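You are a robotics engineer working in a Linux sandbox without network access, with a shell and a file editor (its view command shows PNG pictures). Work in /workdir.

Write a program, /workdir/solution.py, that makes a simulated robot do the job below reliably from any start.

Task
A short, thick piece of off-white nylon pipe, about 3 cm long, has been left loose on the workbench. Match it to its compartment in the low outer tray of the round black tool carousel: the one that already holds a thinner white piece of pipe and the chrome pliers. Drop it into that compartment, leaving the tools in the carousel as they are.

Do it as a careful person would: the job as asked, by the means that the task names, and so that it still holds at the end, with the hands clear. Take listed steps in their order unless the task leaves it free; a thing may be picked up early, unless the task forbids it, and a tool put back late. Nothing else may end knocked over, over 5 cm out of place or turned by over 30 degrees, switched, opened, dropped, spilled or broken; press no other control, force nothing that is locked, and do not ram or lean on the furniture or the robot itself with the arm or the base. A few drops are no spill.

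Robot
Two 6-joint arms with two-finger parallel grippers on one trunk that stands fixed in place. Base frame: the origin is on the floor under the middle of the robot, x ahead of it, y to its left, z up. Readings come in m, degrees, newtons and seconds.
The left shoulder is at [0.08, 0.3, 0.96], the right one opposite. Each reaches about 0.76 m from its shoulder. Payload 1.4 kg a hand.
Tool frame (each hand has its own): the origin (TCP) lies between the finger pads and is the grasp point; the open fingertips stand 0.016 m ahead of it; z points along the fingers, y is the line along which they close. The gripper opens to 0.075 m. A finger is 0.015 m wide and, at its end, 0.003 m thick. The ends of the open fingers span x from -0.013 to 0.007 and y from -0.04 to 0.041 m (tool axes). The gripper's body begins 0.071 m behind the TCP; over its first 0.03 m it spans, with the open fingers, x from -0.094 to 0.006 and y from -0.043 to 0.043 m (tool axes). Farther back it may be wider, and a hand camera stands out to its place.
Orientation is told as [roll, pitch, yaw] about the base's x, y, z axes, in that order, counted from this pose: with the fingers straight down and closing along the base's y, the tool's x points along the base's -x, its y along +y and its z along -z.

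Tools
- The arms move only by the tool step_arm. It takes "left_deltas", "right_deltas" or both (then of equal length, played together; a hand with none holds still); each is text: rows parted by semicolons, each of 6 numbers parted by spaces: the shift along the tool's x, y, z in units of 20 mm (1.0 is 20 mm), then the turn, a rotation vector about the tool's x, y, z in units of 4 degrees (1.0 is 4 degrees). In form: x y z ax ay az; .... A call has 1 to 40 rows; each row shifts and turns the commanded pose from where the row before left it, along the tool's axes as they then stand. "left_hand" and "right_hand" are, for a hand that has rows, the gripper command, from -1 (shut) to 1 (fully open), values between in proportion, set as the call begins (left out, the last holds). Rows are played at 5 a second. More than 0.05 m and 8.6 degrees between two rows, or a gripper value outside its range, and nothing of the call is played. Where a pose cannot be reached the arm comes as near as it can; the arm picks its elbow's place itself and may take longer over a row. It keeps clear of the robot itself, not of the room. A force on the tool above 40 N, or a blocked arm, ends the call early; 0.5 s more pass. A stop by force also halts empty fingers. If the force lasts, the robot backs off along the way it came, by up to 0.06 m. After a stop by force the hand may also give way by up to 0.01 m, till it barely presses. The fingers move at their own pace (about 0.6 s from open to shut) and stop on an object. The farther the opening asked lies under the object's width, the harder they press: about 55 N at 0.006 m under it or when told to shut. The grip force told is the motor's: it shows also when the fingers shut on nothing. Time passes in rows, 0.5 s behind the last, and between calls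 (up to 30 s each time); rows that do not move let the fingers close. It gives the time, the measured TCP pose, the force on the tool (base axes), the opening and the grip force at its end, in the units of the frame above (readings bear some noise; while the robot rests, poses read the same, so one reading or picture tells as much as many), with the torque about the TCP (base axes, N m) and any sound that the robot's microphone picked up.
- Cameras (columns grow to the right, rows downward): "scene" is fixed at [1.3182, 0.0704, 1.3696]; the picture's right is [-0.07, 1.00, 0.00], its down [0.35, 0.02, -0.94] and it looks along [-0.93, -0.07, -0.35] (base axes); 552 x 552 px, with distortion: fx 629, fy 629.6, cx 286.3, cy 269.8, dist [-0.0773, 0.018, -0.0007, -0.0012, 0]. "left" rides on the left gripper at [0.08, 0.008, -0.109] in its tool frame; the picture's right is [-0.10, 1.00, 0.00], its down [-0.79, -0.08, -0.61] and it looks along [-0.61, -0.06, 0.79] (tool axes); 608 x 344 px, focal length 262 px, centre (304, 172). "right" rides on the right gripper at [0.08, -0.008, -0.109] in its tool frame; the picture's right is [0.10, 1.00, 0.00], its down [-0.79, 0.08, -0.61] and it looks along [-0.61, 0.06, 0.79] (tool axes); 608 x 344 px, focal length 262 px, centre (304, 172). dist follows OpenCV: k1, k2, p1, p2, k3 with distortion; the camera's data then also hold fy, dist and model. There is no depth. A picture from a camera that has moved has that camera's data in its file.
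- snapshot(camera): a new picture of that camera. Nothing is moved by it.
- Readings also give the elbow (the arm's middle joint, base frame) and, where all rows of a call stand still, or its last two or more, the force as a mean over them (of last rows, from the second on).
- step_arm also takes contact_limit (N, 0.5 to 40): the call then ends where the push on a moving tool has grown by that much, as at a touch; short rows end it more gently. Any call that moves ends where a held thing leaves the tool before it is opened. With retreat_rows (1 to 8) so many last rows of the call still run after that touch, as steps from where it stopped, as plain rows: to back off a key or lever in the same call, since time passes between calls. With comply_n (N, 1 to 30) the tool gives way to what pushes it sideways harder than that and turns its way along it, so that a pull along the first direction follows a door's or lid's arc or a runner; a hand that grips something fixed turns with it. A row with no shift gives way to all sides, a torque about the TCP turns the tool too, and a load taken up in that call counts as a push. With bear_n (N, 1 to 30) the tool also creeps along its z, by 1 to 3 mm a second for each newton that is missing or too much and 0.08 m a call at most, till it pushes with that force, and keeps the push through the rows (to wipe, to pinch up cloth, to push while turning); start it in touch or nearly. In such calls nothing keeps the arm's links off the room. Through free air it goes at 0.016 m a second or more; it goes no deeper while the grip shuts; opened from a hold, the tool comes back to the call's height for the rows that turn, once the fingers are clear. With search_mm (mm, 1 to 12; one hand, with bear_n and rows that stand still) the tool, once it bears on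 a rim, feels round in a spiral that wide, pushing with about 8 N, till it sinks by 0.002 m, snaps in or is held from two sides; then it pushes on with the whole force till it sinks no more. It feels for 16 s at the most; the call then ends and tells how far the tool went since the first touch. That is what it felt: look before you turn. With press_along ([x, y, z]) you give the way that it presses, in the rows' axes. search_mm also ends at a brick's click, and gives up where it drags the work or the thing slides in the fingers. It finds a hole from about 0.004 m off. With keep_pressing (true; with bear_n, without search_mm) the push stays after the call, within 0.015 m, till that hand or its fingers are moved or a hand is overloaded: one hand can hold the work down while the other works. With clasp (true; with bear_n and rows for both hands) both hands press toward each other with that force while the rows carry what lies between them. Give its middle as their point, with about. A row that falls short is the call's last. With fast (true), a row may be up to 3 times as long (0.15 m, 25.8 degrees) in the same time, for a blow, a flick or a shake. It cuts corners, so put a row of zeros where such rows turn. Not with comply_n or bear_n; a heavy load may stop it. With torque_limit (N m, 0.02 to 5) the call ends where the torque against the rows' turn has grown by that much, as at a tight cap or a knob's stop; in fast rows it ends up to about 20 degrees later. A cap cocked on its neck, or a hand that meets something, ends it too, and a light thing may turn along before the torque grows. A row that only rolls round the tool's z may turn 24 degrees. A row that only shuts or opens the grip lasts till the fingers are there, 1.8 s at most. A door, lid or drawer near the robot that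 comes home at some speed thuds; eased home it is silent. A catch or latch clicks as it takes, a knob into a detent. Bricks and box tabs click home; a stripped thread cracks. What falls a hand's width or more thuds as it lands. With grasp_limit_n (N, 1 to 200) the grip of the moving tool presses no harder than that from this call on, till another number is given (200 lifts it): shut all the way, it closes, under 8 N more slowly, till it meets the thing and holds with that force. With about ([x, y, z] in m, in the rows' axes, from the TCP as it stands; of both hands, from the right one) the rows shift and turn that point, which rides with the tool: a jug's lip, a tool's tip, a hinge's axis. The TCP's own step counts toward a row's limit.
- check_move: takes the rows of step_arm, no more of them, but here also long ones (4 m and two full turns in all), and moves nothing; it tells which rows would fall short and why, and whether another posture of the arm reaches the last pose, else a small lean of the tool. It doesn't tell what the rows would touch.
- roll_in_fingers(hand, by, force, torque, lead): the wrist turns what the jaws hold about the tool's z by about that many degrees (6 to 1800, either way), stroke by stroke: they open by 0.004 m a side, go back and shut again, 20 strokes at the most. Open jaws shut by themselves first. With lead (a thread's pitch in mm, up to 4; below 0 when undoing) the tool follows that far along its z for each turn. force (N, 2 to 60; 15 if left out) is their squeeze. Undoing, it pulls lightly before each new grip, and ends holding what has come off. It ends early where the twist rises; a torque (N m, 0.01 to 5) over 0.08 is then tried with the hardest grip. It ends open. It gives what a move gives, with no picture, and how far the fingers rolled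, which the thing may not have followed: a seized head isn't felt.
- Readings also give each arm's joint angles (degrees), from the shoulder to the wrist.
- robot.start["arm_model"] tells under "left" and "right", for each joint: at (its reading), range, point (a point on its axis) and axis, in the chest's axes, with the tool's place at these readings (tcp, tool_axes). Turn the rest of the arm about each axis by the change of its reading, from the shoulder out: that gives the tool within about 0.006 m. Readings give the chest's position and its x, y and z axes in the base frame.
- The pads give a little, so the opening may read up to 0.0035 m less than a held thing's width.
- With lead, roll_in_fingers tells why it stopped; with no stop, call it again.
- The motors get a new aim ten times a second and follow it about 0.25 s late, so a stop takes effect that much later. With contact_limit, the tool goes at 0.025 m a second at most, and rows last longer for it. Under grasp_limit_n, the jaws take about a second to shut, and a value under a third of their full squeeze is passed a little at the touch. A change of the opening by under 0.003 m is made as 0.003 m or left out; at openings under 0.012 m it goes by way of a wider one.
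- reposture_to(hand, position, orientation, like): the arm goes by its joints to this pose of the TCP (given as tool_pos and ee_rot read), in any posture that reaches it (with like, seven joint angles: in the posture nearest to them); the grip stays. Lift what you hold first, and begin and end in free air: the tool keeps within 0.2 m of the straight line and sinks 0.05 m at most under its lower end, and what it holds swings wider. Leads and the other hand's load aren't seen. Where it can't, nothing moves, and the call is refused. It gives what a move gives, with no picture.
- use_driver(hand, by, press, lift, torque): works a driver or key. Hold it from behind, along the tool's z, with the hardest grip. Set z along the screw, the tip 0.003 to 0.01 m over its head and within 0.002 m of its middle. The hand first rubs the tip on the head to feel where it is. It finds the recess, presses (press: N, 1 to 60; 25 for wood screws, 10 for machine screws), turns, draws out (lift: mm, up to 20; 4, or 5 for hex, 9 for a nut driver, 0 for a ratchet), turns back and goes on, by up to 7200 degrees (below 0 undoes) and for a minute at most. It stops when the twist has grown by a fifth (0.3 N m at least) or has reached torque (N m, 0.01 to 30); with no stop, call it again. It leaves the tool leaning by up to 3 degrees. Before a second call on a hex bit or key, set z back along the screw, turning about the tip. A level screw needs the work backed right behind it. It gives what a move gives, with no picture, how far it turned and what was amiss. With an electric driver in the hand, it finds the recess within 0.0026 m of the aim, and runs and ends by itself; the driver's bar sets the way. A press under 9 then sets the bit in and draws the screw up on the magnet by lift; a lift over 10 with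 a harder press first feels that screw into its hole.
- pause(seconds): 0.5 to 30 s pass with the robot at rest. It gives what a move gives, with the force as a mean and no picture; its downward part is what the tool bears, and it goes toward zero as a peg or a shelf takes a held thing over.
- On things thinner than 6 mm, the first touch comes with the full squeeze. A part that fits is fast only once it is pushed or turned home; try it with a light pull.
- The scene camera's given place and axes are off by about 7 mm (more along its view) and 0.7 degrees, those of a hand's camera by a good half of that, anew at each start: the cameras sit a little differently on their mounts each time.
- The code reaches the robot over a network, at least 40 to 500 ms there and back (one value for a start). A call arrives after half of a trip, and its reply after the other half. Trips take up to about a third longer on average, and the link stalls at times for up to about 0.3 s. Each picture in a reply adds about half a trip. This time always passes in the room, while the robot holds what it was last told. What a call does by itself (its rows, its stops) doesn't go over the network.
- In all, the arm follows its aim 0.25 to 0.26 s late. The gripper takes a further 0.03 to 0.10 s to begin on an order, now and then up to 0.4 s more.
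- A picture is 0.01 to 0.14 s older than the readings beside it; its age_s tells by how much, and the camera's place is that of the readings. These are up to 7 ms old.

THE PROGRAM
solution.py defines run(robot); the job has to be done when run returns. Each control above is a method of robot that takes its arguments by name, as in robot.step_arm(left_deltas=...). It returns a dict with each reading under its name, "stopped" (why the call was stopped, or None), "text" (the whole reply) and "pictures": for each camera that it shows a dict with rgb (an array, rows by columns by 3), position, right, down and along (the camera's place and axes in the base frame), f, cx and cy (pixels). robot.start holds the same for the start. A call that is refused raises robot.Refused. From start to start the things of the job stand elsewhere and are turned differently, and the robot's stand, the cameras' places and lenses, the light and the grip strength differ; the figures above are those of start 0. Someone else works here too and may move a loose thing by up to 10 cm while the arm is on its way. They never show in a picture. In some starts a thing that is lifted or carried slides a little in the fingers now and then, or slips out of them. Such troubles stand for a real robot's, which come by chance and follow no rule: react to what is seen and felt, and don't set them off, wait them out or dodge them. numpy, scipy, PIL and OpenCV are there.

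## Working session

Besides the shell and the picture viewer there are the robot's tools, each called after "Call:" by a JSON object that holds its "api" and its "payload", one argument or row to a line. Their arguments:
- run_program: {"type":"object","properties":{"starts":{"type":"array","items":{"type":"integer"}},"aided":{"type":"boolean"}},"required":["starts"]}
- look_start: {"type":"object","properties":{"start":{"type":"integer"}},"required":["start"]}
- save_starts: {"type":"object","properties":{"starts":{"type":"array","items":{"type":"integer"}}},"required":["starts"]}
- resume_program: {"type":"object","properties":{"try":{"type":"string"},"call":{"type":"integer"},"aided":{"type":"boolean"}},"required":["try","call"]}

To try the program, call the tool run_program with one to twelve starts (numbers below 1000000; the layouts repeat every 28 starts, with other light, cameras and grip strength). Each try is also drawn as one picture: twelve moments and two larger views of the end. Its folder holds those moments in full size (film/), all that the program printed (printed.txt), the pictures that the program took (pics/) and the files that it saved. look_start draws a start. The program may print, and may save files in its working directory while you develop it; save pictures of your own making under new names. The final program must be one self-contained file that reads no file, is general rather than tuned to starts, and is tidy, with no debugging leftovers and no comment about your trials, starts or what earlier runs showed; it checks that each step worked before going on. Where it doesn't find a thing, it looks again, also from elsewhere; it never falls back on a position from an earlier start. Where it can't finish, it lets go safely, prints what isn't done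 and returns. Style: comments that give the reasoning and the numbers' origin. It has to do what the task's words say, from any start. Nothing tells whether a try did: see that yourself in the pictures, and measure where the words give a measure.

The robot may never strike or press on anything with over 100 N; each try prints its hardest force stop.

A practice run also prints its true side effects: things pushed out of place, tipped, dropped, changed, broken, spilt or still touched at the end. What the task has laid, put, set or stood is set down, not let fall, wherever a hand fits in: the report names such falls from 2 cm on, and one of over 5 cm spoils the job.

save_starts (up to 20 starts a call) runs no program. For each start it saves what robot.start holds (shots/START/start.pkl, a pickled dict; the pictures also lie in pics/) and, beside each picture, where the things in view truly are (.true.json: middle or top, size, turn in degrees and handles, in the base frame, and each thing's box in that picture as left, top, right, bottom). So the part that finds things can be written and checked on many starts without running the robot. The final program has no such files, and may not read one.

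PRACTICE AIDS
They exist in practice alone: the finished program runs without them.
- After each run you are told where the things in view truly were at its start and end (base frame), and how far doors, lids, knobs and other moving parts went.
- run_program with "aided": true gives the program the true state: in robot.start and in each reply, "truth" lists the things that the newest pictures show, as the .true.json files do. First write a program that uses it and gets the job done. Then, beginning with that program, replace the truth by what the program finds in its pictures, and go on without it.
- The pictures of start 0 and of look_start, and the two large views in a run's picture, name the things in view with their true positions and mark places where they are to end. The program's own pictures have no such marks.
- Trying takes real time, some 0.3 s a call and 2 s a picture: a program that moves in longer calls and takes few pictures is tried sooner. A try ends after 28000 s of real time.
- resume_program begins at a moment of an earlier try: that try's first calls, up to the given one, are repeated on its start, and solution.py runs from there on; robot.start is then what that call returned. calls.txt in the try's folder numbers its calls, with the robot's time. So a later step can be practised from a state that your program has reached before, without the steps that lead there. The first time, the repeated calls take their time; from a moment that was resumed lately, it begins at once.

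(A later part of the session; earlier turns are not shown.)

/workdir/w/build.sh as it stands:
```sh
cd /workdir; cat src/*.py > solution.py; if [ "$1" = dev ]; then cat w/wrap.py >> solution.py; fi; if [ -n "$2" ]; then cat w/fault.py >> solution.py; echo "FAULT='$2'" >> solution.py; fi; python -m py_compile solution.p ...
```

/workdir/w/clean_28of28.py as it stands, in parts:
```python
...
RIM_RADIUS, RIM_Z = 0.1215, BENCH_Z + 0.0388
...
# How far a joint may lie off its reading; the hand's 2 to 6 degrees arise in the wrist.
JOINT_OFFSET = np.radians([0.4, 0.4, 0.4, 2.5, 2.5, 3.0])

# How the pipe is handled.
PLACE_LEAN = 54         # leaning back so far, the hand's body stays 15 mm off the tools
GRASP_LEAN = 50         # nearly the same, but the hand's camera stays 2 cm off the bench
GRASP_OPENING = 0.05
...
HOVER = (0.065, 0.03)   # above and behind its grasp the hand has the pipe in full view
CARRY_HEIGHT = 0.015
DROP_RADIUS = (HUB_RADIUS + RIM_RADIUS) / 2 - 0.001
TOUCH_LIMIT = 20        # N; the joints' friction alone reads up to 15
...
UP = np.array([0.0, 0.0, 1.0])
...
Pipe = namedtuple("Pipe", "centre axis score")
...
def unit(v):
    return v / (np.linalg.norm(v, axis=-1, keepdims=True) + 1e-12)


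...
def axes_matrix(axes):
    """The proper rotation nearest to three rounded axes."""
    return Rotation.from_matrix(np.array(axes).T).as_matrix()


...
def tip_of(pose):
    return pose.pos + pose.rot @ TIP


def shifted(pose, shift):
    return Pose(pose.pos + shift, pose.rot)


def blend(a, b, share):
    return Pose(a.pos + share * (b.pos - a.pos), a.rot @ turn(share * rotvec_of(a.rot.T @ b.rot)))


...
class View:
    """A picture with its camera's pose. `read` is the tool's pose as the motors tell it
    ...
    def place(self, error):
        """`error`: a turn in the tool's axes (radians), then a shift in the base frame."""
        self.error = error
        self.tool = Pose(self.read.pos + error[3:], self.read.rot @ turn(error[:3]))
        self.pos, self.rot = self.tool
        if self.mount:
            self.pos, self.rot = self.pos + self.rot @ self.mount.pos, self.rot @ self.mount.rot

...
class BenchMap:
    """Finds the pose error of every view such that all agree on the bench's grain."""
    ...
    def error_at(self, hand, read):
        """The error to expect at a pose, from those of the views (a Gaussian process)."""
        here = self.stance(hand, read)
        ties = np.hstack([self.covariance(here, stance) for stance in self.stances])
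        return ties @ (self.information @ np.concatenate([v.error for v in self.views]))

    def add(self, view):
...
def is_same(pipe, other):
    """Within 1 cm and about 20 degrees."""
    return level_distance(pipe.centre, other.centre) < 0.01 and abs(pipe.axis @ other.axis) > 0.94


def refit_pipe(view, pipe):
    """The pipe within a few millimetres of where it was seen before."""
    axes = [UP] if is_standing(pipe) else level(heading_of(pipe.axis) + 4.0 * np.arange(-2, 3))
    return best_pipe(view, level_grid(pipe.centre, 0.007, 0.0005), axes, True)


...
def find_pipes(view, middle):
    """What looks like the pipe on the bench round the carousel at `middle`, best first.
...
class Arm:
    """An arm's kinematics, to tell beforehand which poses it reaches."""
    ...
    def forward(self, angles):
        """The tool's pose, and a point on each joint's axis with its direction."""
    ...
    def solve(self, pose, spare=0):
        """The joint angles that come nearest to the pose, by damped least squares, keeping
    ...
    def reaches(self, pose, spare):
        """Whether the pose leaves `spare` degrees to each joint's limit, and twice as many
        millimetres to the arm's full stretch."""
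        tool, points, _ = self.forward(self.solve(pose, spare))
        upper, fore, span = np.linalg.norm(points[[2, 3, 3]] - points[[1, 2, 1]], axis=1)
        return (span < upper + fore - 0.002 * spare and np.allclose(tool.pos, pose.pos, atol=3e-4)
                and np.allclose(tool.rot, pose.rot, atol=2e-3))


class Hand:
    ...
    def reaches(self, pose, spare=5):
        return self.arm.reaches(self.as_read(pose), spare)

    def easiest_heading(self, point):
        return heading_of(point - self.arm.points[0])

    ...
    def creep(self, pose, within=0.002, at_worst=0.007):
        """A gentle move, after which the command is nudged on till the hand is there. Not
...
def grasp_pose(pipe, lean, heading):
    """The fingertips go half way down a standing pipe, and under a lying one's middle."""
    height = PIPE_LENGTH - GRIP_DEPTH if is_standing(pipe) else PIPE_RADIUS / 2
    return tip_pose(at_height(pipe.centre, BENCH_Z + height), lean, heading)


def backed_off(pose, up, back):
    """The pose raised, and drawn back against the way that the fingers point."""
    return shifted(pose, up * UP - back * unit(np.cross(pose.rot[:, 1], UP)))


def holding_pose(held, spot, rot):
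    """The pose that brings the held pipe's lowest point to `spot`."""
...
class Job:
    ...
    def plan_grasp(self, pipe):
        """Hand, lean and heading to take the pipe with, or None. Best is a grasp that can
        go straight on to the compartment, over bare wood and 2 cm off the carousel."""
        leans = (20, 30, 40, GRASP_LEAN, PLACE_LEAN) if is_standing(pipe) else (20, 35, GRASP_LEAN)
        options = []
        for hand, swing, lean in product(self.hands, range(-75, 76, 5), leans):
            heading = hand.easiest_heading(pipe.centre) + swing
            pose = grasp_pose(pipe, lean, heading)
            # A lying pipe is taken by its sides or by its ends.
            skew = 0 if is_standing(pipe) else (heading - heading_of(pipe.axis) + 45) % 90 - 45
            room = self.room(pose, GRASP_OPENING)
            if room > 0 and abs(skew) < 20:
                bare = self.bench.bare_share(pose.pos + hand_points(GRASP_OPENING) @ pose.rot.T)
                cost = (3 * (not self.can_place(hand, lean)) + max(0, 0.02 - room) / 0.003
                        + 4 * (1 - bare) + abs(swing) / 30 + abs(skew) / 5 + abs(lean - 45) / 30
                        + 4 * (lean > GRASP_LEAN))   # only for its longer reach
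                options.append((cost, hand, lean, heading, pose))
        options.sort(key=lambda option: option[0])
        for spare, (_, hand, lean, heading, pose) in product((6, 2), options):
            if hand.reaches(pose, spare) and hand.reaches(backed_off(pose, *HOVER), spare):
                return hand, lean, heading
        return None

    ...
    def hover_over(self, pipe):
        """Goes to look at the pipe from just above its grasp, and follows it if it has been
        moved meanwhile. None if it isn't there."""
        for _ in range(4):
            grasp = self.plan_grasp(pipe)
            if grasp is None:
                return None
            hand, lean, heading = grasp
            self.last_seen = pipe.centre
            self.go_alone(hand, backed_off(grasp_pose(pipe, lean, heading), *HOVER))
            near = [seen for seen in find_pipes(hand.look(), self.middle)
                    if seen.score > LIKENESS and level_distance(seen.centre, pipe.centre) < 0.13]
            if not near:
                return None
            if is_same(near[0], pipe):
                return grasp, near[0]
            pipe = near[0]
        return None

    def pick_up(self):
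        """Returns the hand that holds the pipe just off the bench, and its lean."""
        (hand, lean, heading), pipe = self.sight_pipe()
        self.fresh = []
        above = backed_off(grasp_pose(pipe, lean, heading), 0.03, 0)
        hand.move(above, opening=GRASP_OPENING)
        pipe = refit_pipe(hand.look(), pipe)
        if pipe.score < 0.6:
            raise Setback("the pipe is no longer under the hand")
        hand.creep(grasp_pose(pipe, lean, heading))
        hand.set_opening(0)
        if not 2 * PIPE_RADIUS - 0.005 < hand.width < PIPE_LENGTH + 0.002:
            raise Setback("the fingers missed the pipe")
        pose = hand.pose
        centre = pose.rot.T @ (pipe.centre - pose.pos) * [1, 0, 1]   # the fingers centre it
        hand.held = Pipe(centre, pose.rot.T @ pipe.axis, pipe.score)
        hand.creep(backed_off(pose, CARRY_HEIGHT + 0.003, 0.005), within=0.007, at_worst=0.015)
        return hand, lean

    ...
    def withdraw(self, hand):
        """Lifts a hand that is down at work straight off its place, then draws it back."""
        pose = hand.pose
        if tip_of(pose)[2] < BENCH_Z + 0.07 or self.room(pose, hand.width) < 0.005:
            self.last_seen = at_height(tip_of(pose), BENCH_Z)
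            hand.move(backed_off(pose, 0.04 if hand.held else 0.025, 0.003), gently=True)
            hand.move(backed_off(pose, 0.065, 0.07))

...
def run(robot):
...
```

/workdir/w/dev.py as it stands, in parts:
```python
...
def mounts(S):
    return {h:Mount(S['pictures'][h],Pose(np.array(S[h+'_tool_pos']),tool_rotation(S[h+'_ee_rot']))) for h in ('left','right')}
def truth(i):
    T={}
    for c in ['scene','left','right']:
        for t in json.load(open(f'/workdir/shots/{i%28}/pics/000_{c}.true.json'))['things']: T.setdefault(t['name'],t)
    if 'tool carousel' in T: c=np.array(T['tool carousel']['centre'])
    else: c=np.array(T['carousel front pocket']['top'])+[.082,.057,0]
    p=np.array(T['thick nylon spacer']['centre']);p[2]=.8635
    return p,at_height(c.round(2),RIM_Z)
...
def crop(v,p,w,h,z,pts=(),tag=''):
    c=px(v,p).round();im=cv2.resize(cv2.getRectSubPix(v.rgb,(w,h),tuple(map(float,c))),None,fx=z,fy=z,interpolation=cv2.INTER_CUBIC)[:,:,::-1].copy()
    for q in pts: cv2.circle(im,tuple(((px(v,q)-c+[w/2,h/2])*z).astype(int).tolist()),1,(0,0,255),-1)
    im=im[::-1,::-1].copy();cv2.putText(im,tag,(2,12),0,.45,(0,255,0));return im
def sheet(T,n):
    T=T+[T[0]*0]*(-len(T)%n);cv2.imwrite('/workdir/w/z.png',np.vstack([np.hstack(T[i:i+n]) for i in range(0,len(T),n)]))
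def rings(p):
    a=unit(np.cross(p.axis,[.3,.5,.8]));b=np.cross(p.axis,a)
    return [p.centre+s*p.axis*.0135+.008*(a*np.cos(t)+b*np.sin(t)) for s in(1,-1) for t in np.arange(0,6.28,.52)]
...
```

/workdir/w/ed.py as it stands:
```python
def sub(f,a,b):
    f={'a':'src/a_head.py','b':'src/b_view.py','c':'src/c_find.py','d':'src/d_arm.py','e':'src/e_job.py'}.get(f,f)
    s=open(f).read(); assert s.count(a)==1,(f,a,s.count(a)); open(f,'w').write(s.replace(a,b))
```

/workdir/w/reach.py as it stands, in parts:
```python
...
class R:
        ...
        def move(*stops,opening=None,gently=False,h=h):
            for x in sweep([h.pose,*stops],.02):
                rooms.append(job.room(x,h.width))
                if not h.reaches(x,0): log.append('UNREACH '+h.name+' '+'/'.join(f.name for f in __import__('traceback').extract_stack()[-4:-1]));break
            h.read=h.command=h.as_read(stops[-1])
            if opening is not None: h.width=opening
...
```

View /workdir/w/z.png

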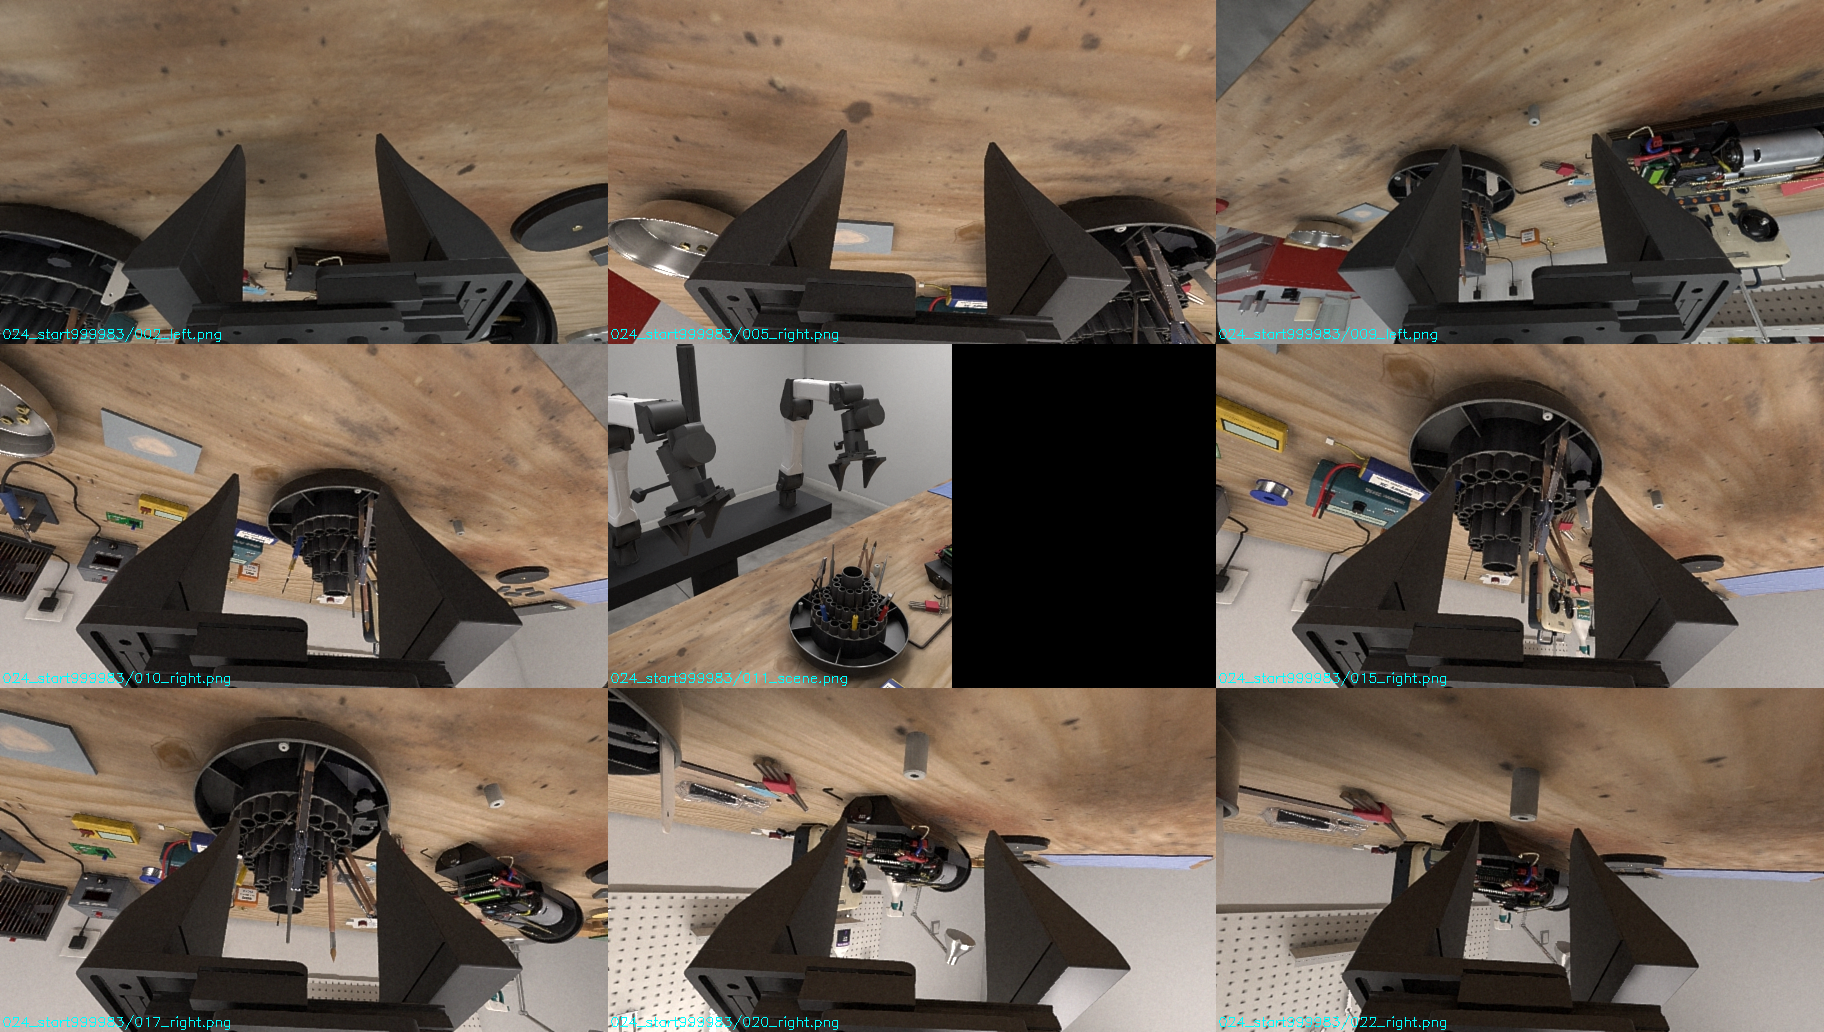

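Call:
{"api": "save_starts", "payload": {
  "starts": [999983,202,207,223,226,1031,808080]
}}

```text
shots/999983: start.pkl, pics/000_scene.true.json, pics/000_right.true.json, pics/000_left.true.json
shots/202: start.pkl, pics/000_scene.true.json, pics/000_right.true.json, pics/000_left.true.json
shots/207: start.pkl, pics/000_scene.true.json, pics/000_right.true.json, pics/000_left.true.json
shots/223: start.pkl, pics/000_scene.true.json, pics/000_right.true.json, pics/000_left.true.json
shots/226: start.pkl, pics/000_scene.true.json, pics/000_right.true.json, pics/000_left.true.json
shots/1031: start.pkl, pics/000_scene.true.json, pics/000_right.true.json, pics/000_left.true.json
shots/808080: start.pkl, pics/000_scene.true.json, pics/000_right.true.json, pics/000_left.true.json
```

```bash
cd /workdir && cat >> w/dev.py <<'E'
def pics_of(run):
    out=[]
    for f in sorted(glob.glob(f'/workdir/runs/{run}/pics/*.png'),key=lambda f:(f.split('/')[-1][:3],'scene' not in f,f)):
        p=json.load(open(f[:-4]+'.json'));p={k:(np.array(v) if isinstance(v,list) else v) for k,v in p.items()};p['rgb']=cv2.imread(f)[:,:,::-1]
        out.append((f.split('/')[-1][:-4],p))
    return out
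def replay_pics(run,widths={},verbose=True):
    S=pickle.load(open(f'/workdir/shots/{run.split("start")[1]}/start.pkl','rb'));M=mounts(S);B=BenchMap({h:Arm(h,S) for h in M})
    f=lambda e:np.r_[np.degrees(e[:3]),e[3:]*1000].round(1)
    for name,p in pics_of(run):
        h=name[4:];v=View(h,p,M.get(h),widths.get(int(name[:3]),.075));v.name=name
        v.pred=B.error_at(h,v.read) if B.views else np.zeros(6)
        B.add(v);v.nl=[len(p[0]) for (a,b),p in B.links.items() if a==len(B.views)-1]
        if verbose: print(name,f(v.error),'innov',f(v.error-v.pred),v.nl)
        yield B,v
E
python - <<'E'
exec(open('/workdir/w/dev.py').read())
mid=np.array([.65,-.05,RIM_Z])
for B,v in replay_pics('024_start999983',{22:.05}):
    if v.name[:3] in('017','020','022'):
        if v.name[:3]=='022':
            q=refit_pipe(v,last);print('refit',q); T=[crop(v,q.centre,90,90,5,rings(q))]
            for L in (v.nylon,v.wood,v.dark):
                import copy;u=copy.copy(v);u.rgb=np.repeat((L*255).astype(np.uint8)[...,None],3,2);T.append(crop(u,q.centre,90,90,5,rings(q)))
            sheet(T,4)
        P=find_pipes(v,mid);print('   ',P[:2]);last=P[0]
E
```

```text
000_scene [0. 0. 0. 0. 0. 0.] innov [0. 0. 0. 0. 0. 0.] []
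000_left [-2.   1.7 -1.3  0.7 -0.6  1.6] innov [-2.   1.7 -1.3  0.7 -0.6  1.6] [9]
000_right [ 2.1  2.4 -5.1 -0.3  3.4  0.6] innov [ 2.1  2.4 -5.1 -0.3  3.4  0.6] [11]
002_left [-2.4  2.3 -1.3 -1.8 -0.3 -0.6] innov [-0.5  0.7 -0.3 -1.4  1.6 -0.8] [15, 35]
005_right [ 2.2  2.7 -5.  -2.1  3.4 -1.9] innov [-0.   0.4  0.  -1.6  0.  -0.5] [35, 19]
009_left [-1.6  2.7 -1.3 -2.3  1.6 -3.9] innov [ 0.1 -0.1  0.2 -0.9  0.2 -0.4] [23, 33, 15, 16, 10]
010_right [ 1.7  3.1 -4.4 -0.1  0.8 -4.5] innov [ 0.3  0.1  0.3 -0.  -1.1  0.2] [35, 38, 40, 30, 20]
011_scene [ 0.5 -0.   0.3  3.3 -2.6  0.1] innov [-0.  -0.   0.  -0.1  0.1  0.1] [19, 7, 8, 32]
015_right [ 1.8  3.3 -4.4  1.3 -0.6 -5.8] innov [ 0.1  0.2 -0.1 -0.8 -0.1 -0.7] [39, 29, 7, 6, 39]
017_right [ 3.1  2.1 -5.2  0.9 -3.4 -6. ] innov [ 0.  -0.1 -0.1 -0.4 -1.  -0.4] [21, 19, 7, 7, 26]
    [Pipe(centre=array([0.551, 0.181, 0.864]), axis=array([0., 0., 1.]), score=np.float64(0.9336331829220097)), Pipe(centre=array([0.551, 0.181, 0.864]), axis=array([0., 0., 1.]), score=np.float64(0.9330460964922128))]
020_right [  2.4   3.4  -5.3   4.1  -2.4 -14.1] innov [-0.   0.7 -0.6 -3.4 -0.5 -4.1] [11, 8, 18]
    [Pipe(centre=array([0.552, 0.181, 0.864]), axis=array([0., 0., 1.]), score=np.float64(0.9054036946077935)), Pipe(centre=array([0.552, 0.181, 0.864]), axis=array([0., 0., 1.]), score=np.float64(0.9038433793071962))]
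022_right [  2.3   3.4  -5.3   4.   -2.1 -14.4] innov [ 0. -0.  0. -0. -0. -0.] []
refit Pipe(centre=array([0.558, 0.177, 0.864]), axis=array([0., 0., 1.]), score=np.float64(0.13486541345840278))
    [Pipe(centre=array([0.818, 0.169, 0.858]), axis=array([0.998, 0.07 , 0.   ]), score=np.float64(0.5253242006562079)), Pipe(centre=array([0.66 , 0.31 , 0.858]), axis=array([0.743, 0.669, 0.   ]), score=np.float64(0.522949312230806))]
```

View /workdir/w/z.png

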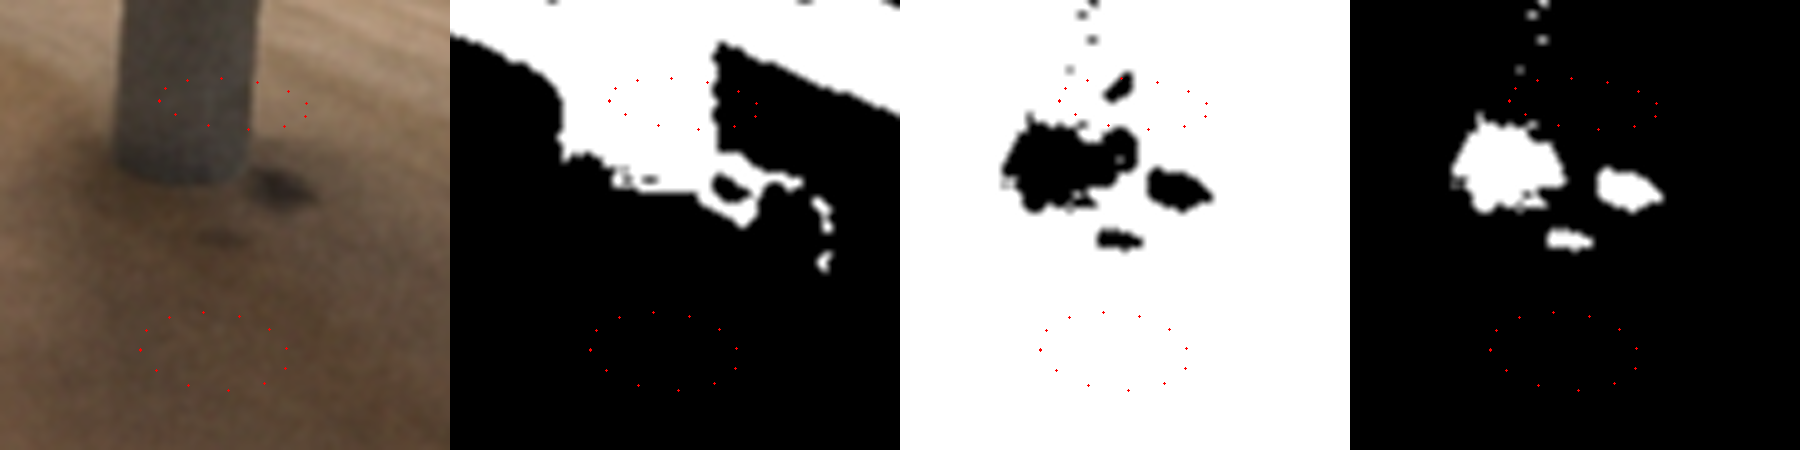

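```bash
cd /workdir && cat > solution.py <<'E'
def run(robot):
    s = robot.start
    def show(s): print(s["time_s"], s["right_tool_pos"], s["right_ee_rot"], s["right_contact_force"], s["right_joint angles"])
    show(s); print([l for l in s.get("text","").split("\n") if not l.startswith(("left","right","chest"))])
    for k in range(4):
        r = robot.snapshot(camera="right"); p = r["pictures"]["right"]
        print(p["position"], p["along"], p["age_s"], [t["centre"] for t in r["truth"] if "thick" in t["name"]])
    for k in range(3):
        show(robot.pause(seconds=0.5))
E
```

```text
(no output)
```

Call:
{"api": "resume_program", "payload": {
  "try": "024_start999983",
  "call": 17,
  "aided": true
}}

```text
start 999983: the program ran to its end; ended at 42 s after 7 calls; force stops 0; side effects: none; picture: runs/026_start999983/film.png
truly, at the start (base frame, m): thick nylon spacer middle [0.554, 0.182, 0.863], turned 14.0 degrees; carousel front pocket top [0.568, -0.107, 0.863], turned -145.0 degrees; thin nylon spacer middle [0.543, -0.084, 0.875], turned -90.0 degrees; deck hatch plate middle [0.65, -0.36, 0.853], turned -90.0 degrees; tray power lead middle [0.662, 0.305, 0.921], turned to 0.0 degrees (shut 0.0, open -25.0); steel probe middle [0.585, -0.074, 0.947], turned 117.0 degrees; chrome flat-nose pliers middle [0.563, -0.056, 0.939], turned -87.0 degrees; flat-nose pliers handle middle [0.571, -0.056, 0.937], turned to -0.0 degrees (shut 0.0, open 28.0); flat precision screwdriver middle [0.647, -0.126, 0.96], turned 115.0 degrees; notched glue spreader middle [0.617, 0.066, 0.899], turned -163.0 degrees; rudder servo wheel middle [0.708, 0.343, 0.954], turned to 0.0 degrees (shut 0.0, open 45.0); round file middle [0.602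, -0.055, 0.993], turned 115.0 degrees; thin hex key middle [0.722, 0.223, 0.851], turned -90.0 degrees; steel parts dish middle [0.65, -0.53, 0.871], turned -90.0 degrees; small steel hex key middle [0.709, 0.167, 0.866], turned -54.0 degrees; tool carousel middle [0.65, -0.05, 0.894], turned to 0.0 degrees (shut 0.0, open 360.0)
truly, at the end (base frame, m): thick nylon spacer middle [0.554, 0.182, 0.863], turned 14.0 degrees; carousel front pocket top [0.568, -0.107, 0.863], turned -145.0 degrees; notched glue spreader middle [0.617, 0.066, 0.899], turned -163.0 degrees; flux brush middle [0.628, 0.034, 0.969], turned 115.0 degrees; tray power lead middle [0.662, 0.305, 0.921], turned to 0.0 degrees (shut 0.0, open -25.0); wooden dowel middle [0.635, 0.025, 0.962], turned 114.0 degrees; small steel hex key middle [0.709, 0.167, 0.866], turned -54.0 degrees; medium steel hex key middle [0.713, 0.166, 0.867], turned -54.0 degrees; steel scriber middle [0.663, 0.033, 0.961], turned 114.0 degrees; hex key holder middle [0.728, 0.161, 0.857], turned -54.0 degrees; large steel hex key middle [0.718, 0.164, 0.865], turned -54.0 degrees; tiny steel hex key middle [0.728, 0.139, 0.857], turned -54.0 degrees; thin hex key middle [0.722, 0.223, 0.851], turned -90.0 degrees; detail brush middle [0.632, -0.004, 0.997], turned 115.0 degrees; nylon bolt middle [0.694, 0.004, 0.936], turned 112.0 degrees; flat-nose pliers handle middle [0.571, -0.056, 0.937], turned to -0.0 degrees (shut 0.0, open 28.0)
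truly, parts that move: tray power lead turns from 0 (shut) to -25 (open) degrees: 0 at the start, 0 to 0 on the way, 0 at the end; flat-nose pliers handle turns from 0 (shut) to 28 (open) degrees: -0 at the start, -0 to -0 on the way, -0 at the end; rudder servo wheel turns from 0 (shut) to 45 (open) degrees: 0 at the start, 0 to 0 on the way, 0 at the end; tool carousel turns from 0 (shut) to 360 (open) degrees: 0 at the start, 0 to 0 on the way, 0 at the end
36.6 [0.5419, 0.1782, 0.9299] [9.2, -53.4, 35.8] [-11.8, -10.2, -0.8] [43.8, 66.3, 0.0, 28.2, 31.6, 87.3, 4.8]
['time_s: 36.6']
[0.4481 0.0776 0.9281] [0.6886 0.7247 0.0235] 0.044 [[0.554, 0.182, 0.863]]
[0.4482 0.0777 0.9283] [0.6886 0.7247 0.0242] 0.029 [[0.554, 0.182, 0.863]]
[0.449  0.0783 0.9307] [0.6884 0.7246 0.0322] 0.05 [[0.554, 0.182, 0.863]]
[0.449  0.0783 0.9307] [0.6884 0.7246 0.0323] 0.051 [[0.554, 0.182, 0.863]]
39.1 [0.5423, 0.1784, 0.9326] [9.3, -53.6, 35.7] [-10.0, -9.1, -1.0] [43.8, 66.4, 0.0, 27.6, 31.9, 87.3, 4.8]
40.3 [0.5424, 0.1784, 0.9326] [9.3, -53.6, 35.7] [-9.0, -8.6, -1.4] [43.8, 66.4, 0.0, 27.5, 31.9, 87.3, 4.8]
41.5 [0.5424, 0.1783, 0.9326] [9.3, -53.6, 35.7] [-9.6, -8.2, -1.9] [43.8, 66.4, 0.0, 27.5, 31.9, 87.3, 4.8]
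```

```bash
cd /workdir && ls runs/026_start999983/pics/*.png; python - <<'E'
exec(open('/workdir/w/dev.py').read())
mid=np.array([.65,-.05,RIM_Z]);T=[]
pipe=Pipe(np.array([.551,.181,.8635]),UP,1)
for B,v in replay_pics('024_start999983',{22:.05},False):
    if v.name[:3] in('017','020','022'):
        print(v.name,'read',v.read.pos,'cam',v.pos,'tip',tip_of(v.tool),'mount',v.mount.pos-v.mount.given_pos,len(v.mount.sightings),'q',np.degrees(B.arms['right'].solve(v.read)))
        T.append(crop(v,pipe.centre,110,110,3,rings(pipe),v.name))
m=v.mount
for name,p in pics_of('026_start999983'):
    if 'right' in name:
        u=View('right',p,m,.05);u.place(v.error);T.append(crop(u,pipe.centre,110,110,3,rings(pipe),name))
sheet(T,4)
print(B.arms['right'].forward(np.radians([43.8, 66.3, 28.2, 31.6, 87.3, 4.8]))[0].pos)
E
```

```text
runs/026_start999983/pics/023_right.png
runs/026_start999983/pics/024_right.png
runs/026_start999983/pics/025_right.png
runs/026_start999983/pics/026_right.png
017_right read [ 0.477 -0.068  1.034] cam [ 0.371 -0.102  1.089] tip [ 0.479 -0.071  1.011] mount [-0.005 -0.001  0.006] 2 q [29.092 34.11  49.105 69.667 95.583 21.755]
020_right read [0.514 0.154 0.947] cam [0.435 0.055 0.945] tip [0.523 0.156 0.917] mount [-0.005 -0.001  0.006] 2 q [44.057 51.732 50.756 25.467 87.561  4.478]
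022_right read [0.54  0.177 0.928] cam [0.461 0.078 0.923] tip [0.55  0.18  0.898] mount [-0.005 -0.001  0.006] 2 q [43.798 65.384 30.093 30.978 87.24   4.808]
[0.542 0.178 0.93 ]
```

View /workdir/w/z.png

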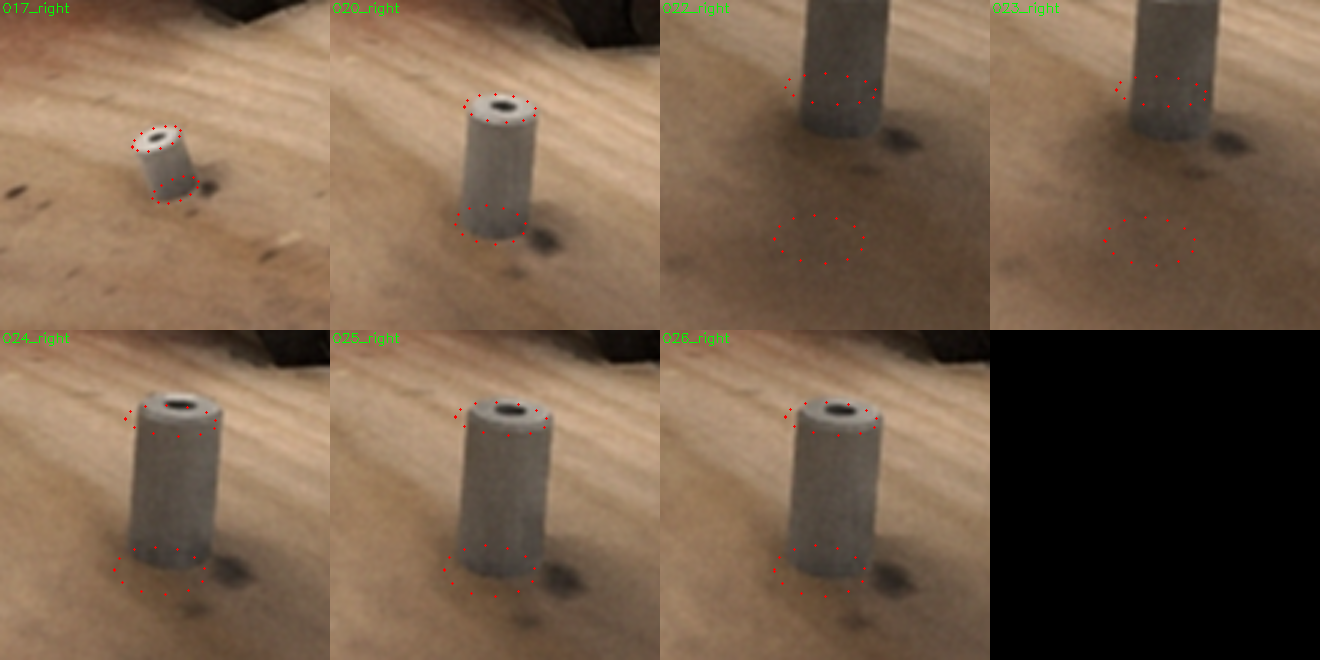

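```bash
cd /workdir && python - <<'E'
exec(open('/workdir/w/dev.py').read())
rows=[];dl=[]
for f in sorted(glob.glob('/workdir/runs/0*/log.pkl')):
    run=f.split('/')[-2]
    if run[:3]<'007': continue
    L=pickle.load(open(f,'rb'))
    if not isinstance(L[0],tuple): continue
    S=L[0][2];M=mounts(S);A={h:Arm(h,S) for h in M};last={}
    for n,(name,k,r,w) in enumerate(L):
        if name=='step_arm':
            last=r
            if 'deliver/release' in w:
                q=np.array(r['right_joint angles']);dl.append((q[3],run))
        if name=='snapshot' and k['camera'] in M:
            h=k['camera'];p=r['pictures'][h];rot=axes_matrix([p[x] for x in('right','down','along')])@M[h].rot.T
            pos=p['position']-rot@M[h].given_pos
            q=np.delete(last[h+'_joint angles'],2);_,pts,_=A[h].forward(np.radians(q))
            u,fo,sp=np.linalg.norm(pts[[2,3,3]]-pts[[1,2,1]],axis=1)
            rows.append(((u+fo-sp)*1000,q[2],np.linalg.norm(pos-last[h+'_tool_pos'])*1000,run,n,w[-12:]))
rows.sort()
for r in rows[:22]: print('%.0f q%.0f d%.1f %s %s %s'%r)
a=np.array([r[:3] for r in rows])
for lo,hi in((0,15),(15,20),(20,25),(25,30),(30,40),(40,60),(60,100),(100,500)):
    s=a[(a[:,0]>=lo)&(a[:,0]<hi)]
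    if len(s): print(lo,hi,len(s),'q',s[:,1].mean().round(),np.percentile(s[:,2],[50,90,100]))
print([(float(q),r) for q,r in sorted(dl)[:8]])
E
```

```text
6 q32 d1.4 007_start0 31 pick_up
7 q32 d1.2 007_start0 18 pick_up
9 q35 d1.2 018_start210 22 pick_up
9 q35 d1.2 014_start51 33 ered/look_at
9 q35 d1.7 008_start27 27 pick_up
10 q36 d1.5 011_start0 18 pick/pick_up
10 q36 d0.6 011_start15 14 look_at
10 q36 d0.5 010_start15 14 look_at
10 q36 d0.8 011_start15 12 look_at
10 q36 d1.4 012_start7 51 ered/look_at
10 q37 d0.8 010_start15 12 look_at
10 q37 d0.6 009_start9 12 look_at
11 q37 d0.6 009_start5 41 ered/look_at
11 q37 d0.3 012_start9 12 look_at
11 q38 d0.9 018_start216 48 ered/look_at
11 q38 d1.0 010_start15 32 ered/look_at
12 q38 d1.3 014_start48 64 ered/look_at
12 q38 d0.6 010_start18 12 look_at
12 q38 d0.2 010_start18 14 look_at
12 q38 d0.4 012_start9 31 arch/look_at
12 q39 d0.9 011_start0 72 ered/look_at
12 q39 d1.0 011_start0 51 arch/look_at
0 15 36 q 38.0 [0.97  1.404 1.669]
15 20 36 q 44.0 [0.94  1.269 1.961]
20 25 43 q 48.0 [1.039 1.405 1.747]
25 30 38 q 51.0 [0.915 1.429 1.634]
30 40 44 q 55.0 [0.896 1.453 1.659]
40 60 19 q 63.0 [0.902 1.477 1.697]
60 100 240 q 81.0 [0.65  1.24  2.037]
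100 500 136 q 104.0 [1.06  1.568 1.921]
[(50.2, '009_start5'), (52.6, '014_start51'), (54.1, '011_start4'), (54.3, '010_start23'), (56.3, '007_start4'), (58.4, '018_start210'), (58.9, '014_start111'), (59.8, '014_start55')]
```

```bash
cd /workdir && cat > solution.py <<'E'
import numpy as np, cv2
from scipy.spatial.transform import Rotation
def run(robot):
    s = robot.pause(seconds=0.5)
    R = Rotation.from_euler("xyz", s["right_ee_rot"], degrees=True).as_matrix() @ np.diag([-1., 1, -1])
    d0 = R.T @ (np.array([0.5424, 0.1783, 0.9326]) - s["right_tool_pos"]) / 0.02
    def go(d, n):
        return robot.step_arm(right_deltas="; ".join(["%f %f %f 0 0 0" % tuple(d / n)] * n + ["0 0 0 0 0 0"] * 2))
    def shot():
        p = robot.snapshot(camera="right")["pictures"]["right"]
        return p["rgb"][:130, 220:400].mean(2).astype(np.float32), p["position"][2]
    for k, n in ((1.1, 3), (1.1, 10), (0.9, 3), (1.1, 3), (1.1, 10), (1.2, 10)):
        r = go(d0 * k, n); S = [shot() for _ in range(3)]; q = robot.pause(seconds=1.5); e = shot()
        print(k, n, r["right_joint angles"][3], q["right_joint angles"][3], r["right_tool_pos"][2], q["right_tool_pos"][2], r["right_contact_force"], r["stopped"],
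              [(round(cv2.phaseCorrelate(a, e[0], cv2.createHanningWindow((180,130), cv2.CV_32F))[0][1], 1), round(float(z - e[1]) * 1000, 1)) for a, z in S])
        go(-d0 * k, 5)
E
```

```text
(no output)
```

Call:
{"api": "resume_program", "payload": {
  "try": "024_start999983",
  "call": 16,
  "aided": true
}}

```text
start 999983: the program ran to its end; ended at 83 s after 43 calls; force stops 0; side effects: none; picture: runs/027_start999983/film.png
truly, at the start (base frame, m): thick nylon spacer middle [0.554, 0.182, 0.863], turned 14.0 degrees; carousel front pocket top [0.568, -0.107, 0.863], turned -145.0 degrees; thin nylon spacer middle [0.543, -0.084, 0.875], turned -90.0 degrees; deck hatch plate middle [0.65, -0.36, 0.853], turned -90.0 degrees; tray power lead middle [0.662, 0.305, 0.921], turned to 0.0 degrees (shut 0.0, open -25.0); steel probe middle [0.585, -0.074, 0.947], turned 117.0 degrees; chrome flat-nose pliers middle [0.563, -0.056, 0.939], turned -87.0 degrees; flat-nose pliers handle middle [0.571, -0.056, 0.937], turned to -0.0 degrees (shut 0.0, open 28.0); flat precision screwdriver middle [0.647, -0.126, 0.96], turned 115.0 degrees; notched glue spreader middle [0.617, 0.066, 0.899], turned -163.0 degrees; rudder servo wheel middle [0.708, 0.343, 0.954], turned to 0.0 degrees (shut 0.0, open 45.0); round file middle [0.602, -0.055, 0.993], turned 115.0 degrees; thin hex key middle [0.722, 0.223, 0.851], turned -90.0 degrees; steel parts dish middle [0.65, -0.53, 0.871], turned -90.0 degrees; small steel hex key middle [0.709, 0.167, 0.866], turned -54.0 degrees; tool carousel middle [0.65, -0.05, 0.894], turned to 0.0 degrees (shut 0.0, open 360.0)
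truly, at the end (base frame, m): thick nylon spacer middle [0.554, 0.182, 0.863], turned 14.0 degrees; carousel front pocket top [0.568, -0.107, 0.863], turned -145.0 degrees; notched glue spreader middle [0.617, 0.066, 0.899], turned -163.0 degrees; flux brush middle [0.628, 0.034, 0.969], turned 115.0 degrees; wooden dowel middle [0.635, 0.025, 0.962], turned 114.0 degrees; steel scriber middle [0.663, 0.033, 0.961], turned 114.0 degrees; detail brush middle [0.632, -0.004, 0.997], turned 115.0 degrees; tray power lead middle [0.662, 0.305, 0.921], turned to 0.0 degrees (shut 0.0, open -25.0); chrome flat-nose pliers middle [0.563, -0.056, 0.939], turned -87.0 degrees; flat-nose pliers handle middle [0.571, -0.056, 0.937], turned to -0.0 degrees (shut 0.0, open 28.0); round file middle [0.602, -0.055, 0.993], turned 115.0 degrees; small steel hex key middle [0.709, 0.167, 0.866], turned -54.0 degrees; nylon bolt middle [0.694, 0.004, 0.936], turned 112.0 degrees; medium steel hex key middle [0.713, 0.166, 0.867], turned -54.0 degrees; hex key holder middle [0.728, 0.161, 0.857], turned -54.0 degrees; tiny steel hex key middle [0.728, 0.139, 0.857], turned -54.0 degrees
truly, parts that move: tray power lead turns from 0 (shut) to -25 (open) degrees: 0 at the start, 0 to 0 on the way, 0 at the end; flat-nose pliers handle turns from 0 (shut) to 28 (open) degrees: -0 at the start, -0 to -0 on the way, -0 at the end; rudder servo wheel turns from 0 (shut) to 45 (open) degrees: 0 at the start, 0 to 0 on the way, 0 at the end; tool carousel turns from 0 (shut) to 360 (open) degrees: 0 at the start, 0 to 0 on the way, 0 at the end
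1.1 3 21.7 21.7 0.9538 0.9474 [-7.9, -7.1, -1.7] None [(-42.3, 9.8), (-24.9, 6.8), (21.3, 0.3)]
1.1 10 24.8 24.2 0.9485 0.9525 [-9.6, -8.2, -1.2] None [(-33.7, -2.0), (-4.9, -1.2), (0.4, 0.0)]
0.9 3 34.7 34.7 0.9496 0.9498 [-9.4, -9.1, -2.6] None [(0.2, -0.1), (0.3, -0.1), (0.3, -0.1)]
1.1 3 23.5 22.4 0.9615 0.9468 [-8.9, -7.8, -0.7] None [(-23.3, 3.6), (2.6, 0.9), (-11.4, -2.8)]
1.1 10 25.5 23.6 0.9469 0.946 [-8.8, -7.7, -1.4] None [(-15.2, 0.9), (9.1, 2.9), (2.3, 0.0)]
1.2 10 21.6 21.7 0.9569 0.945 [-9.0, -6.8, 1.1] None [(-16.9, 1.8), (-6.5, 0.9), (-31.0, 0.6)]
```

```bash
cd /workdir && cat > w/moved.py <<'E'
exec(open('/workdir/w/dev.py').read())
run=sys.argv[1];s=int(run.split('start')[1]);p0,mid=truth(s)
P=pics_of(run);W={}
for (n0,a),(n1,b) in zip(P,P[1:]):
    d=b['position']-a['position']
    if n0[4:]==n1[4:] and -.05<d[2]<-.015 and np.linalg.norm(d)<.065: W[int(n1[:3])]=.05
out=[]
for B,v in replay_pics(run,W,False):
    if int(v.name[:3])>=16:
        q=[p for p in find_pipes(v,mid) if p.score>.7]
        out.append(v.name[:5]+('*' if int(v.name[:3]) in W else '')+(str((q[0].centre[:2]*1000).round().astype(int).tolist()) if q else '-'))
print(s,(p0[:2]*1000).round(),*out)
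E
for r in 015_start202 015_start207 017_start223 017_start226 024_start1031 024_start808080; do python w/moved.py $r & done; wait; cat w/reach.py
```

```text
226 [450.  76.] 017_r- 020_r[452, 77] 022_r*[466, -19] 027_r[463, -19] 030_r[463, -19] 033_r*[464, -19] 042_r- 052_r-
202 [508.  28.] 016_r[508, 28] 019_r[508, 27] 021_r*[458, 4] 026_r[458, 4] 029_r[459, 5] 031_r*[459, 4] 040_r- 049_r-
207 [461. -22.] 017_r- 020_r[462, -23] 022_r*- 027_r- 032_l[392, -51] 033_r[393, -51] 037_r[392, -51] 040_r*[393, -51] 048_r- 059_r-
223 [656.  73.] 017_r[655, 72] 022_l[657, 70] 024_l*[640, 143] 029_l[641, 143] 032_l[641, 143] 035_l*[640, 143] 051_l[529, -55] 055_r[528, -55] 058_r*[529, -55] 066_r- 075_r-
808080 [608. 103.] 016_r[606, 105] 019_r[606, 104] 021_r*[592, 169] 026_r[592, 169] 030_l[592, 169] 033_l*[592, 170] 046_l[528, -45] 050_r[529, -45] 053_r*[529, -45] 064_r- 076_r-
1031 [603.  63.] 017_r[603, 62] 020_r[603, 62] 022_r*[649, 85] 027_r[650, 86] 032_l[648, 86] 034_l*[650, 85] 049_l[528, -49] 053_r[528, -49] 056_r*[528, -49] 067_r- 076_r-
exec(open('w/dev.py').read())
from multiprocessing import Pool
S=pickle.load(open('runs/010_start13/log.pkl','rb'))[0][2]
class R:
    start=S; Refused=RuntimeError
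def one(seed):
    rng=np.random.default_rng(seed)
    p,c=truth(seed)
    while True:
        q=p+rng.uniform(.05,.1)*level(rng.uniform(0,360))
        if level_distance(q,c)>.135: break
    job=Job(R());dq={h.name:np.radians(np.r_[0,0,0,rng.normal(0,2.2,3)]) for h in job.hands}
    job.bench.error_at=lambda h,read:job.bench.arms[h].error_slopes(read)@dq[h]
    job.bench.bare_share=lambda pts:1.0
    log=[];rooms=[];job.search=lambda:iter([[1]])
    for h in job.hands:
        def move(*stops,opening=None,gently=False,h=h):
            for x in sweep([h.pose,*stops],.02):
                rooms.append(job.room(x,h.width))
                if not h.reaches(x,0): log.append('UNREACH '+h.name+' '+'/'.join(f.name for f in __import__('traceback').extract_stack()[-4:-1]));break
            h.read=h.command=h.as_read(stops[-1])
            if opening is not None: h.width=opening
        h.move=move;h.look=lambda:None
        h.creep=lambda pose,*a,h=h,**k:h.move(pose)
        def so(o,h=h): h.width=max(o,.0147)
        h.set_opening=so
    G=globals();st={'p':Pipe(q,UP if seed%3 else level(rng.uniform(0,180)),.9)}
    G['find_pipes']=lambda v,m:[st['p']];G['refit_pipe']=lambda v,p:p;G['fit_rim']=lambda v,m,r:m;G['fit_held']=lambda v,h:h
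    try:
        job.survey(25);job.middle=c
        for sw in(40,15):
            hd=heading_of(c)+sw;job.look_at(c-DROP_RADIUS*level(hd),hd)
        job.plan_placing(Compartment(179.5,198,183))
        for k in range(4):
            job.fresh=[1]
            hand,lean=job.pick_up();log.append((hand.name[0],lean))
            if job.can_place(hand,lean): job.deliver(hand);job.clear_hands();break
            held=hand.held;job.hand_over(hand,lean);ps=hand.pose
            st['p']=Pipe(ps.pos+ps.rot@held.centre,ps.rot@held.axis,.9);job.clear_hands()
        else: log.append('LOOP')
        job.look_at(job.middle + DROP_RADIUS * level(job.bearing),job.bearing + 180)
        for h in job.hands: job.park(h)
    except Failure as f: log.append('FAIL '+str(f))
    return seed,"SL"[seed%3==0],q[:2].round(3),log,c[:2],level_distance(q,c).round(3)
out=Pool(2).map(one,range(int(sys.argv[1])))
for o in out:
    if any(isinstance(x,str) for x in o[3]) or len(o[3])>2: print(*o)
print(len(out),sum(len(o[3])==1 for o in out))
```

```bash
cd /workdir && python - <<'E'
exec(open('w/ed.py').read())
sub('a','''JOINT_OFFSET = np.radians([0.4, 0.4, 0.4, 2.5, 2.5, 3.0])
''','''JOINT_OFFSET = np.radians([0.4, 0.4, 0.4, 2.5, 2.5, 3.0])
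# Within about 5 mm of its full stretch an arm swings, and its force reading runs wild.
STRETCH_MARGIN = 0.005
''')
sub('d','''        """Whether the pose leaves `spare` degrees to each joint's limit, and twice as many
        millimetres to the arm's full stretch."""
''','''        """Whether the pose leaves `spare` degrees to each joint's limit, and as many
        millimetres to the farthest stretch at which the arm is steady."""
''')
sub('d','''        return (span < upper + fore - 0.002 * spare and np.allclose(tool.pos, pose.pos, atol=3e-4)
                and np.allclose(tool.rot, pose.rot, atol=2e-3))
''','''        return (span < upper + fore - STRETCH_MARGIN - 0.001 * spare
                and np.allclose(tool.pos, pose.pos, atol=3e-4)
                and np.allclose(tool.rot, pose.rot, atol=2e-3))
''')
# backed_off moves to the geometry helpers
sub('e','''def backed_off(pose, up, back):
    """The pose raised, and drawn back against the way that the fingers point."""
    return shifted(pose, up * UP - back * unit(np.cross(pose.rot[:, 1], UP)))


''','')
sub('a','''def blend(a, b, share):''','''def backed_off(pose, up, back):
    """The pose raised, and drawn back against the way that the fingers point."""
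    return shifted(pose, up * UP - back * unit(np.cross(pose.rot[:, 1], UP)))


def blend(a, b, share):''')
sub('d','''    def easiest_heading(self, point):''','''    def raised(self, pose, up, back):
        """The pose backed off. Rising stretches the arm, so at long reach it draws back more."""
        straight = backed_off(pose, up, back)
        return straight if self.reaches(straight, 3) else backed_off(pose, up, up / 2)

    def easiest_heading(self, point):''')
sub('e','''        go straight on to the compartment, over bare wood and 2 cm off the carousel."""''',
'''        go straight on to the compartment, over bare wood and 2 cm off the carousel. Handing
        the pipe over is better than working near an arm's limits."""''')
sub('e','''                options.append((cost, hand, lean, heading, pose))
        options.sort(key=lambda option: option[0])
        for spare, (_, hand, lean, heading, pose) in product((6, 2), options):
            if hand.reaches(pose, spare) and hand.reaches(backed_off(pose, *HOVER), spare):
                return hand, lean, heading
''','''                stops = [pose, backed_off(pose, *HOVER), backed_off(pose, LAST_LOOK, 0)]
                options += [(cost, 8, stops, hand, lean, heading),
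                            (cost + 5, 5, stops, hand, lean, heading),
                            (cost + 12, 2, stops[:2], hand, lean, heading)]
        for _, spare, stops, hand, lean, heading in sorted(options, key=lambda option: option[0]):
            if all(hand.reaches(pose, spare) for pose in stops):
                return hand, lean, heading
''')
sub('a','''CARRY_HEIGHT = 0.015
''','''LAST_LOOK = 0.03        # so far above its grasp the fingertips clear the pipe by 17 mm
CARRY_HEIGHT = 0.015
''')
sub('e','''            if is_same(near[0], pipe):
''','''            # The picture also corrects the hand's pose, so its reach is checked anew.
            if is_same(near[0], pipe) and hand.reaches(grasp_pose(near[0], lean, heading), 1.5):
''')
sub('e','''        above = backed_off(grasp_pose(pipe, lean, heading), 0.03, 0)
        hand.move(above, opening=GRASP_OPENING)
''','''        hand.move(hand.raised(grasp_pose(pipe, lean, heading), LAST_LOOK, 0), opening=GRASP_OPENING)
''')
sub('e','''hand.creep(backed_off(pose, CARRY_HEIGHT + 0.003, 0.005), within''','''hand.creep(hand.raised(pose, CARRY_HEIGHT + 0.003, 0.005), within''')
sub('e','''hand.move(backed_off(pose, 0.04 if hand.held else 0.025, 0.003), gently=True)''','''hand.move(hand.raised(pose, 0.04 if hand.held else 0.025, 0.003), gently=True)''')
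E
sh w/build.sh; awk 'length>100' solution.py; nproc; time python w/reach.py 280
```

```text
1256 solution.py
2
83 S [0.719 0.091] ['FAIL the pipe is nowhere to be seen within reach'] [ 0.75 -0.05] 0.145
195 L [0.701 0.099] ['FAIL the pipe is nowhere to be seen within reach'] [ 0.75 -0.05] 0.157
280 211
real	4m6.043s
user	8m4.531s
sys	0m0.200s
```

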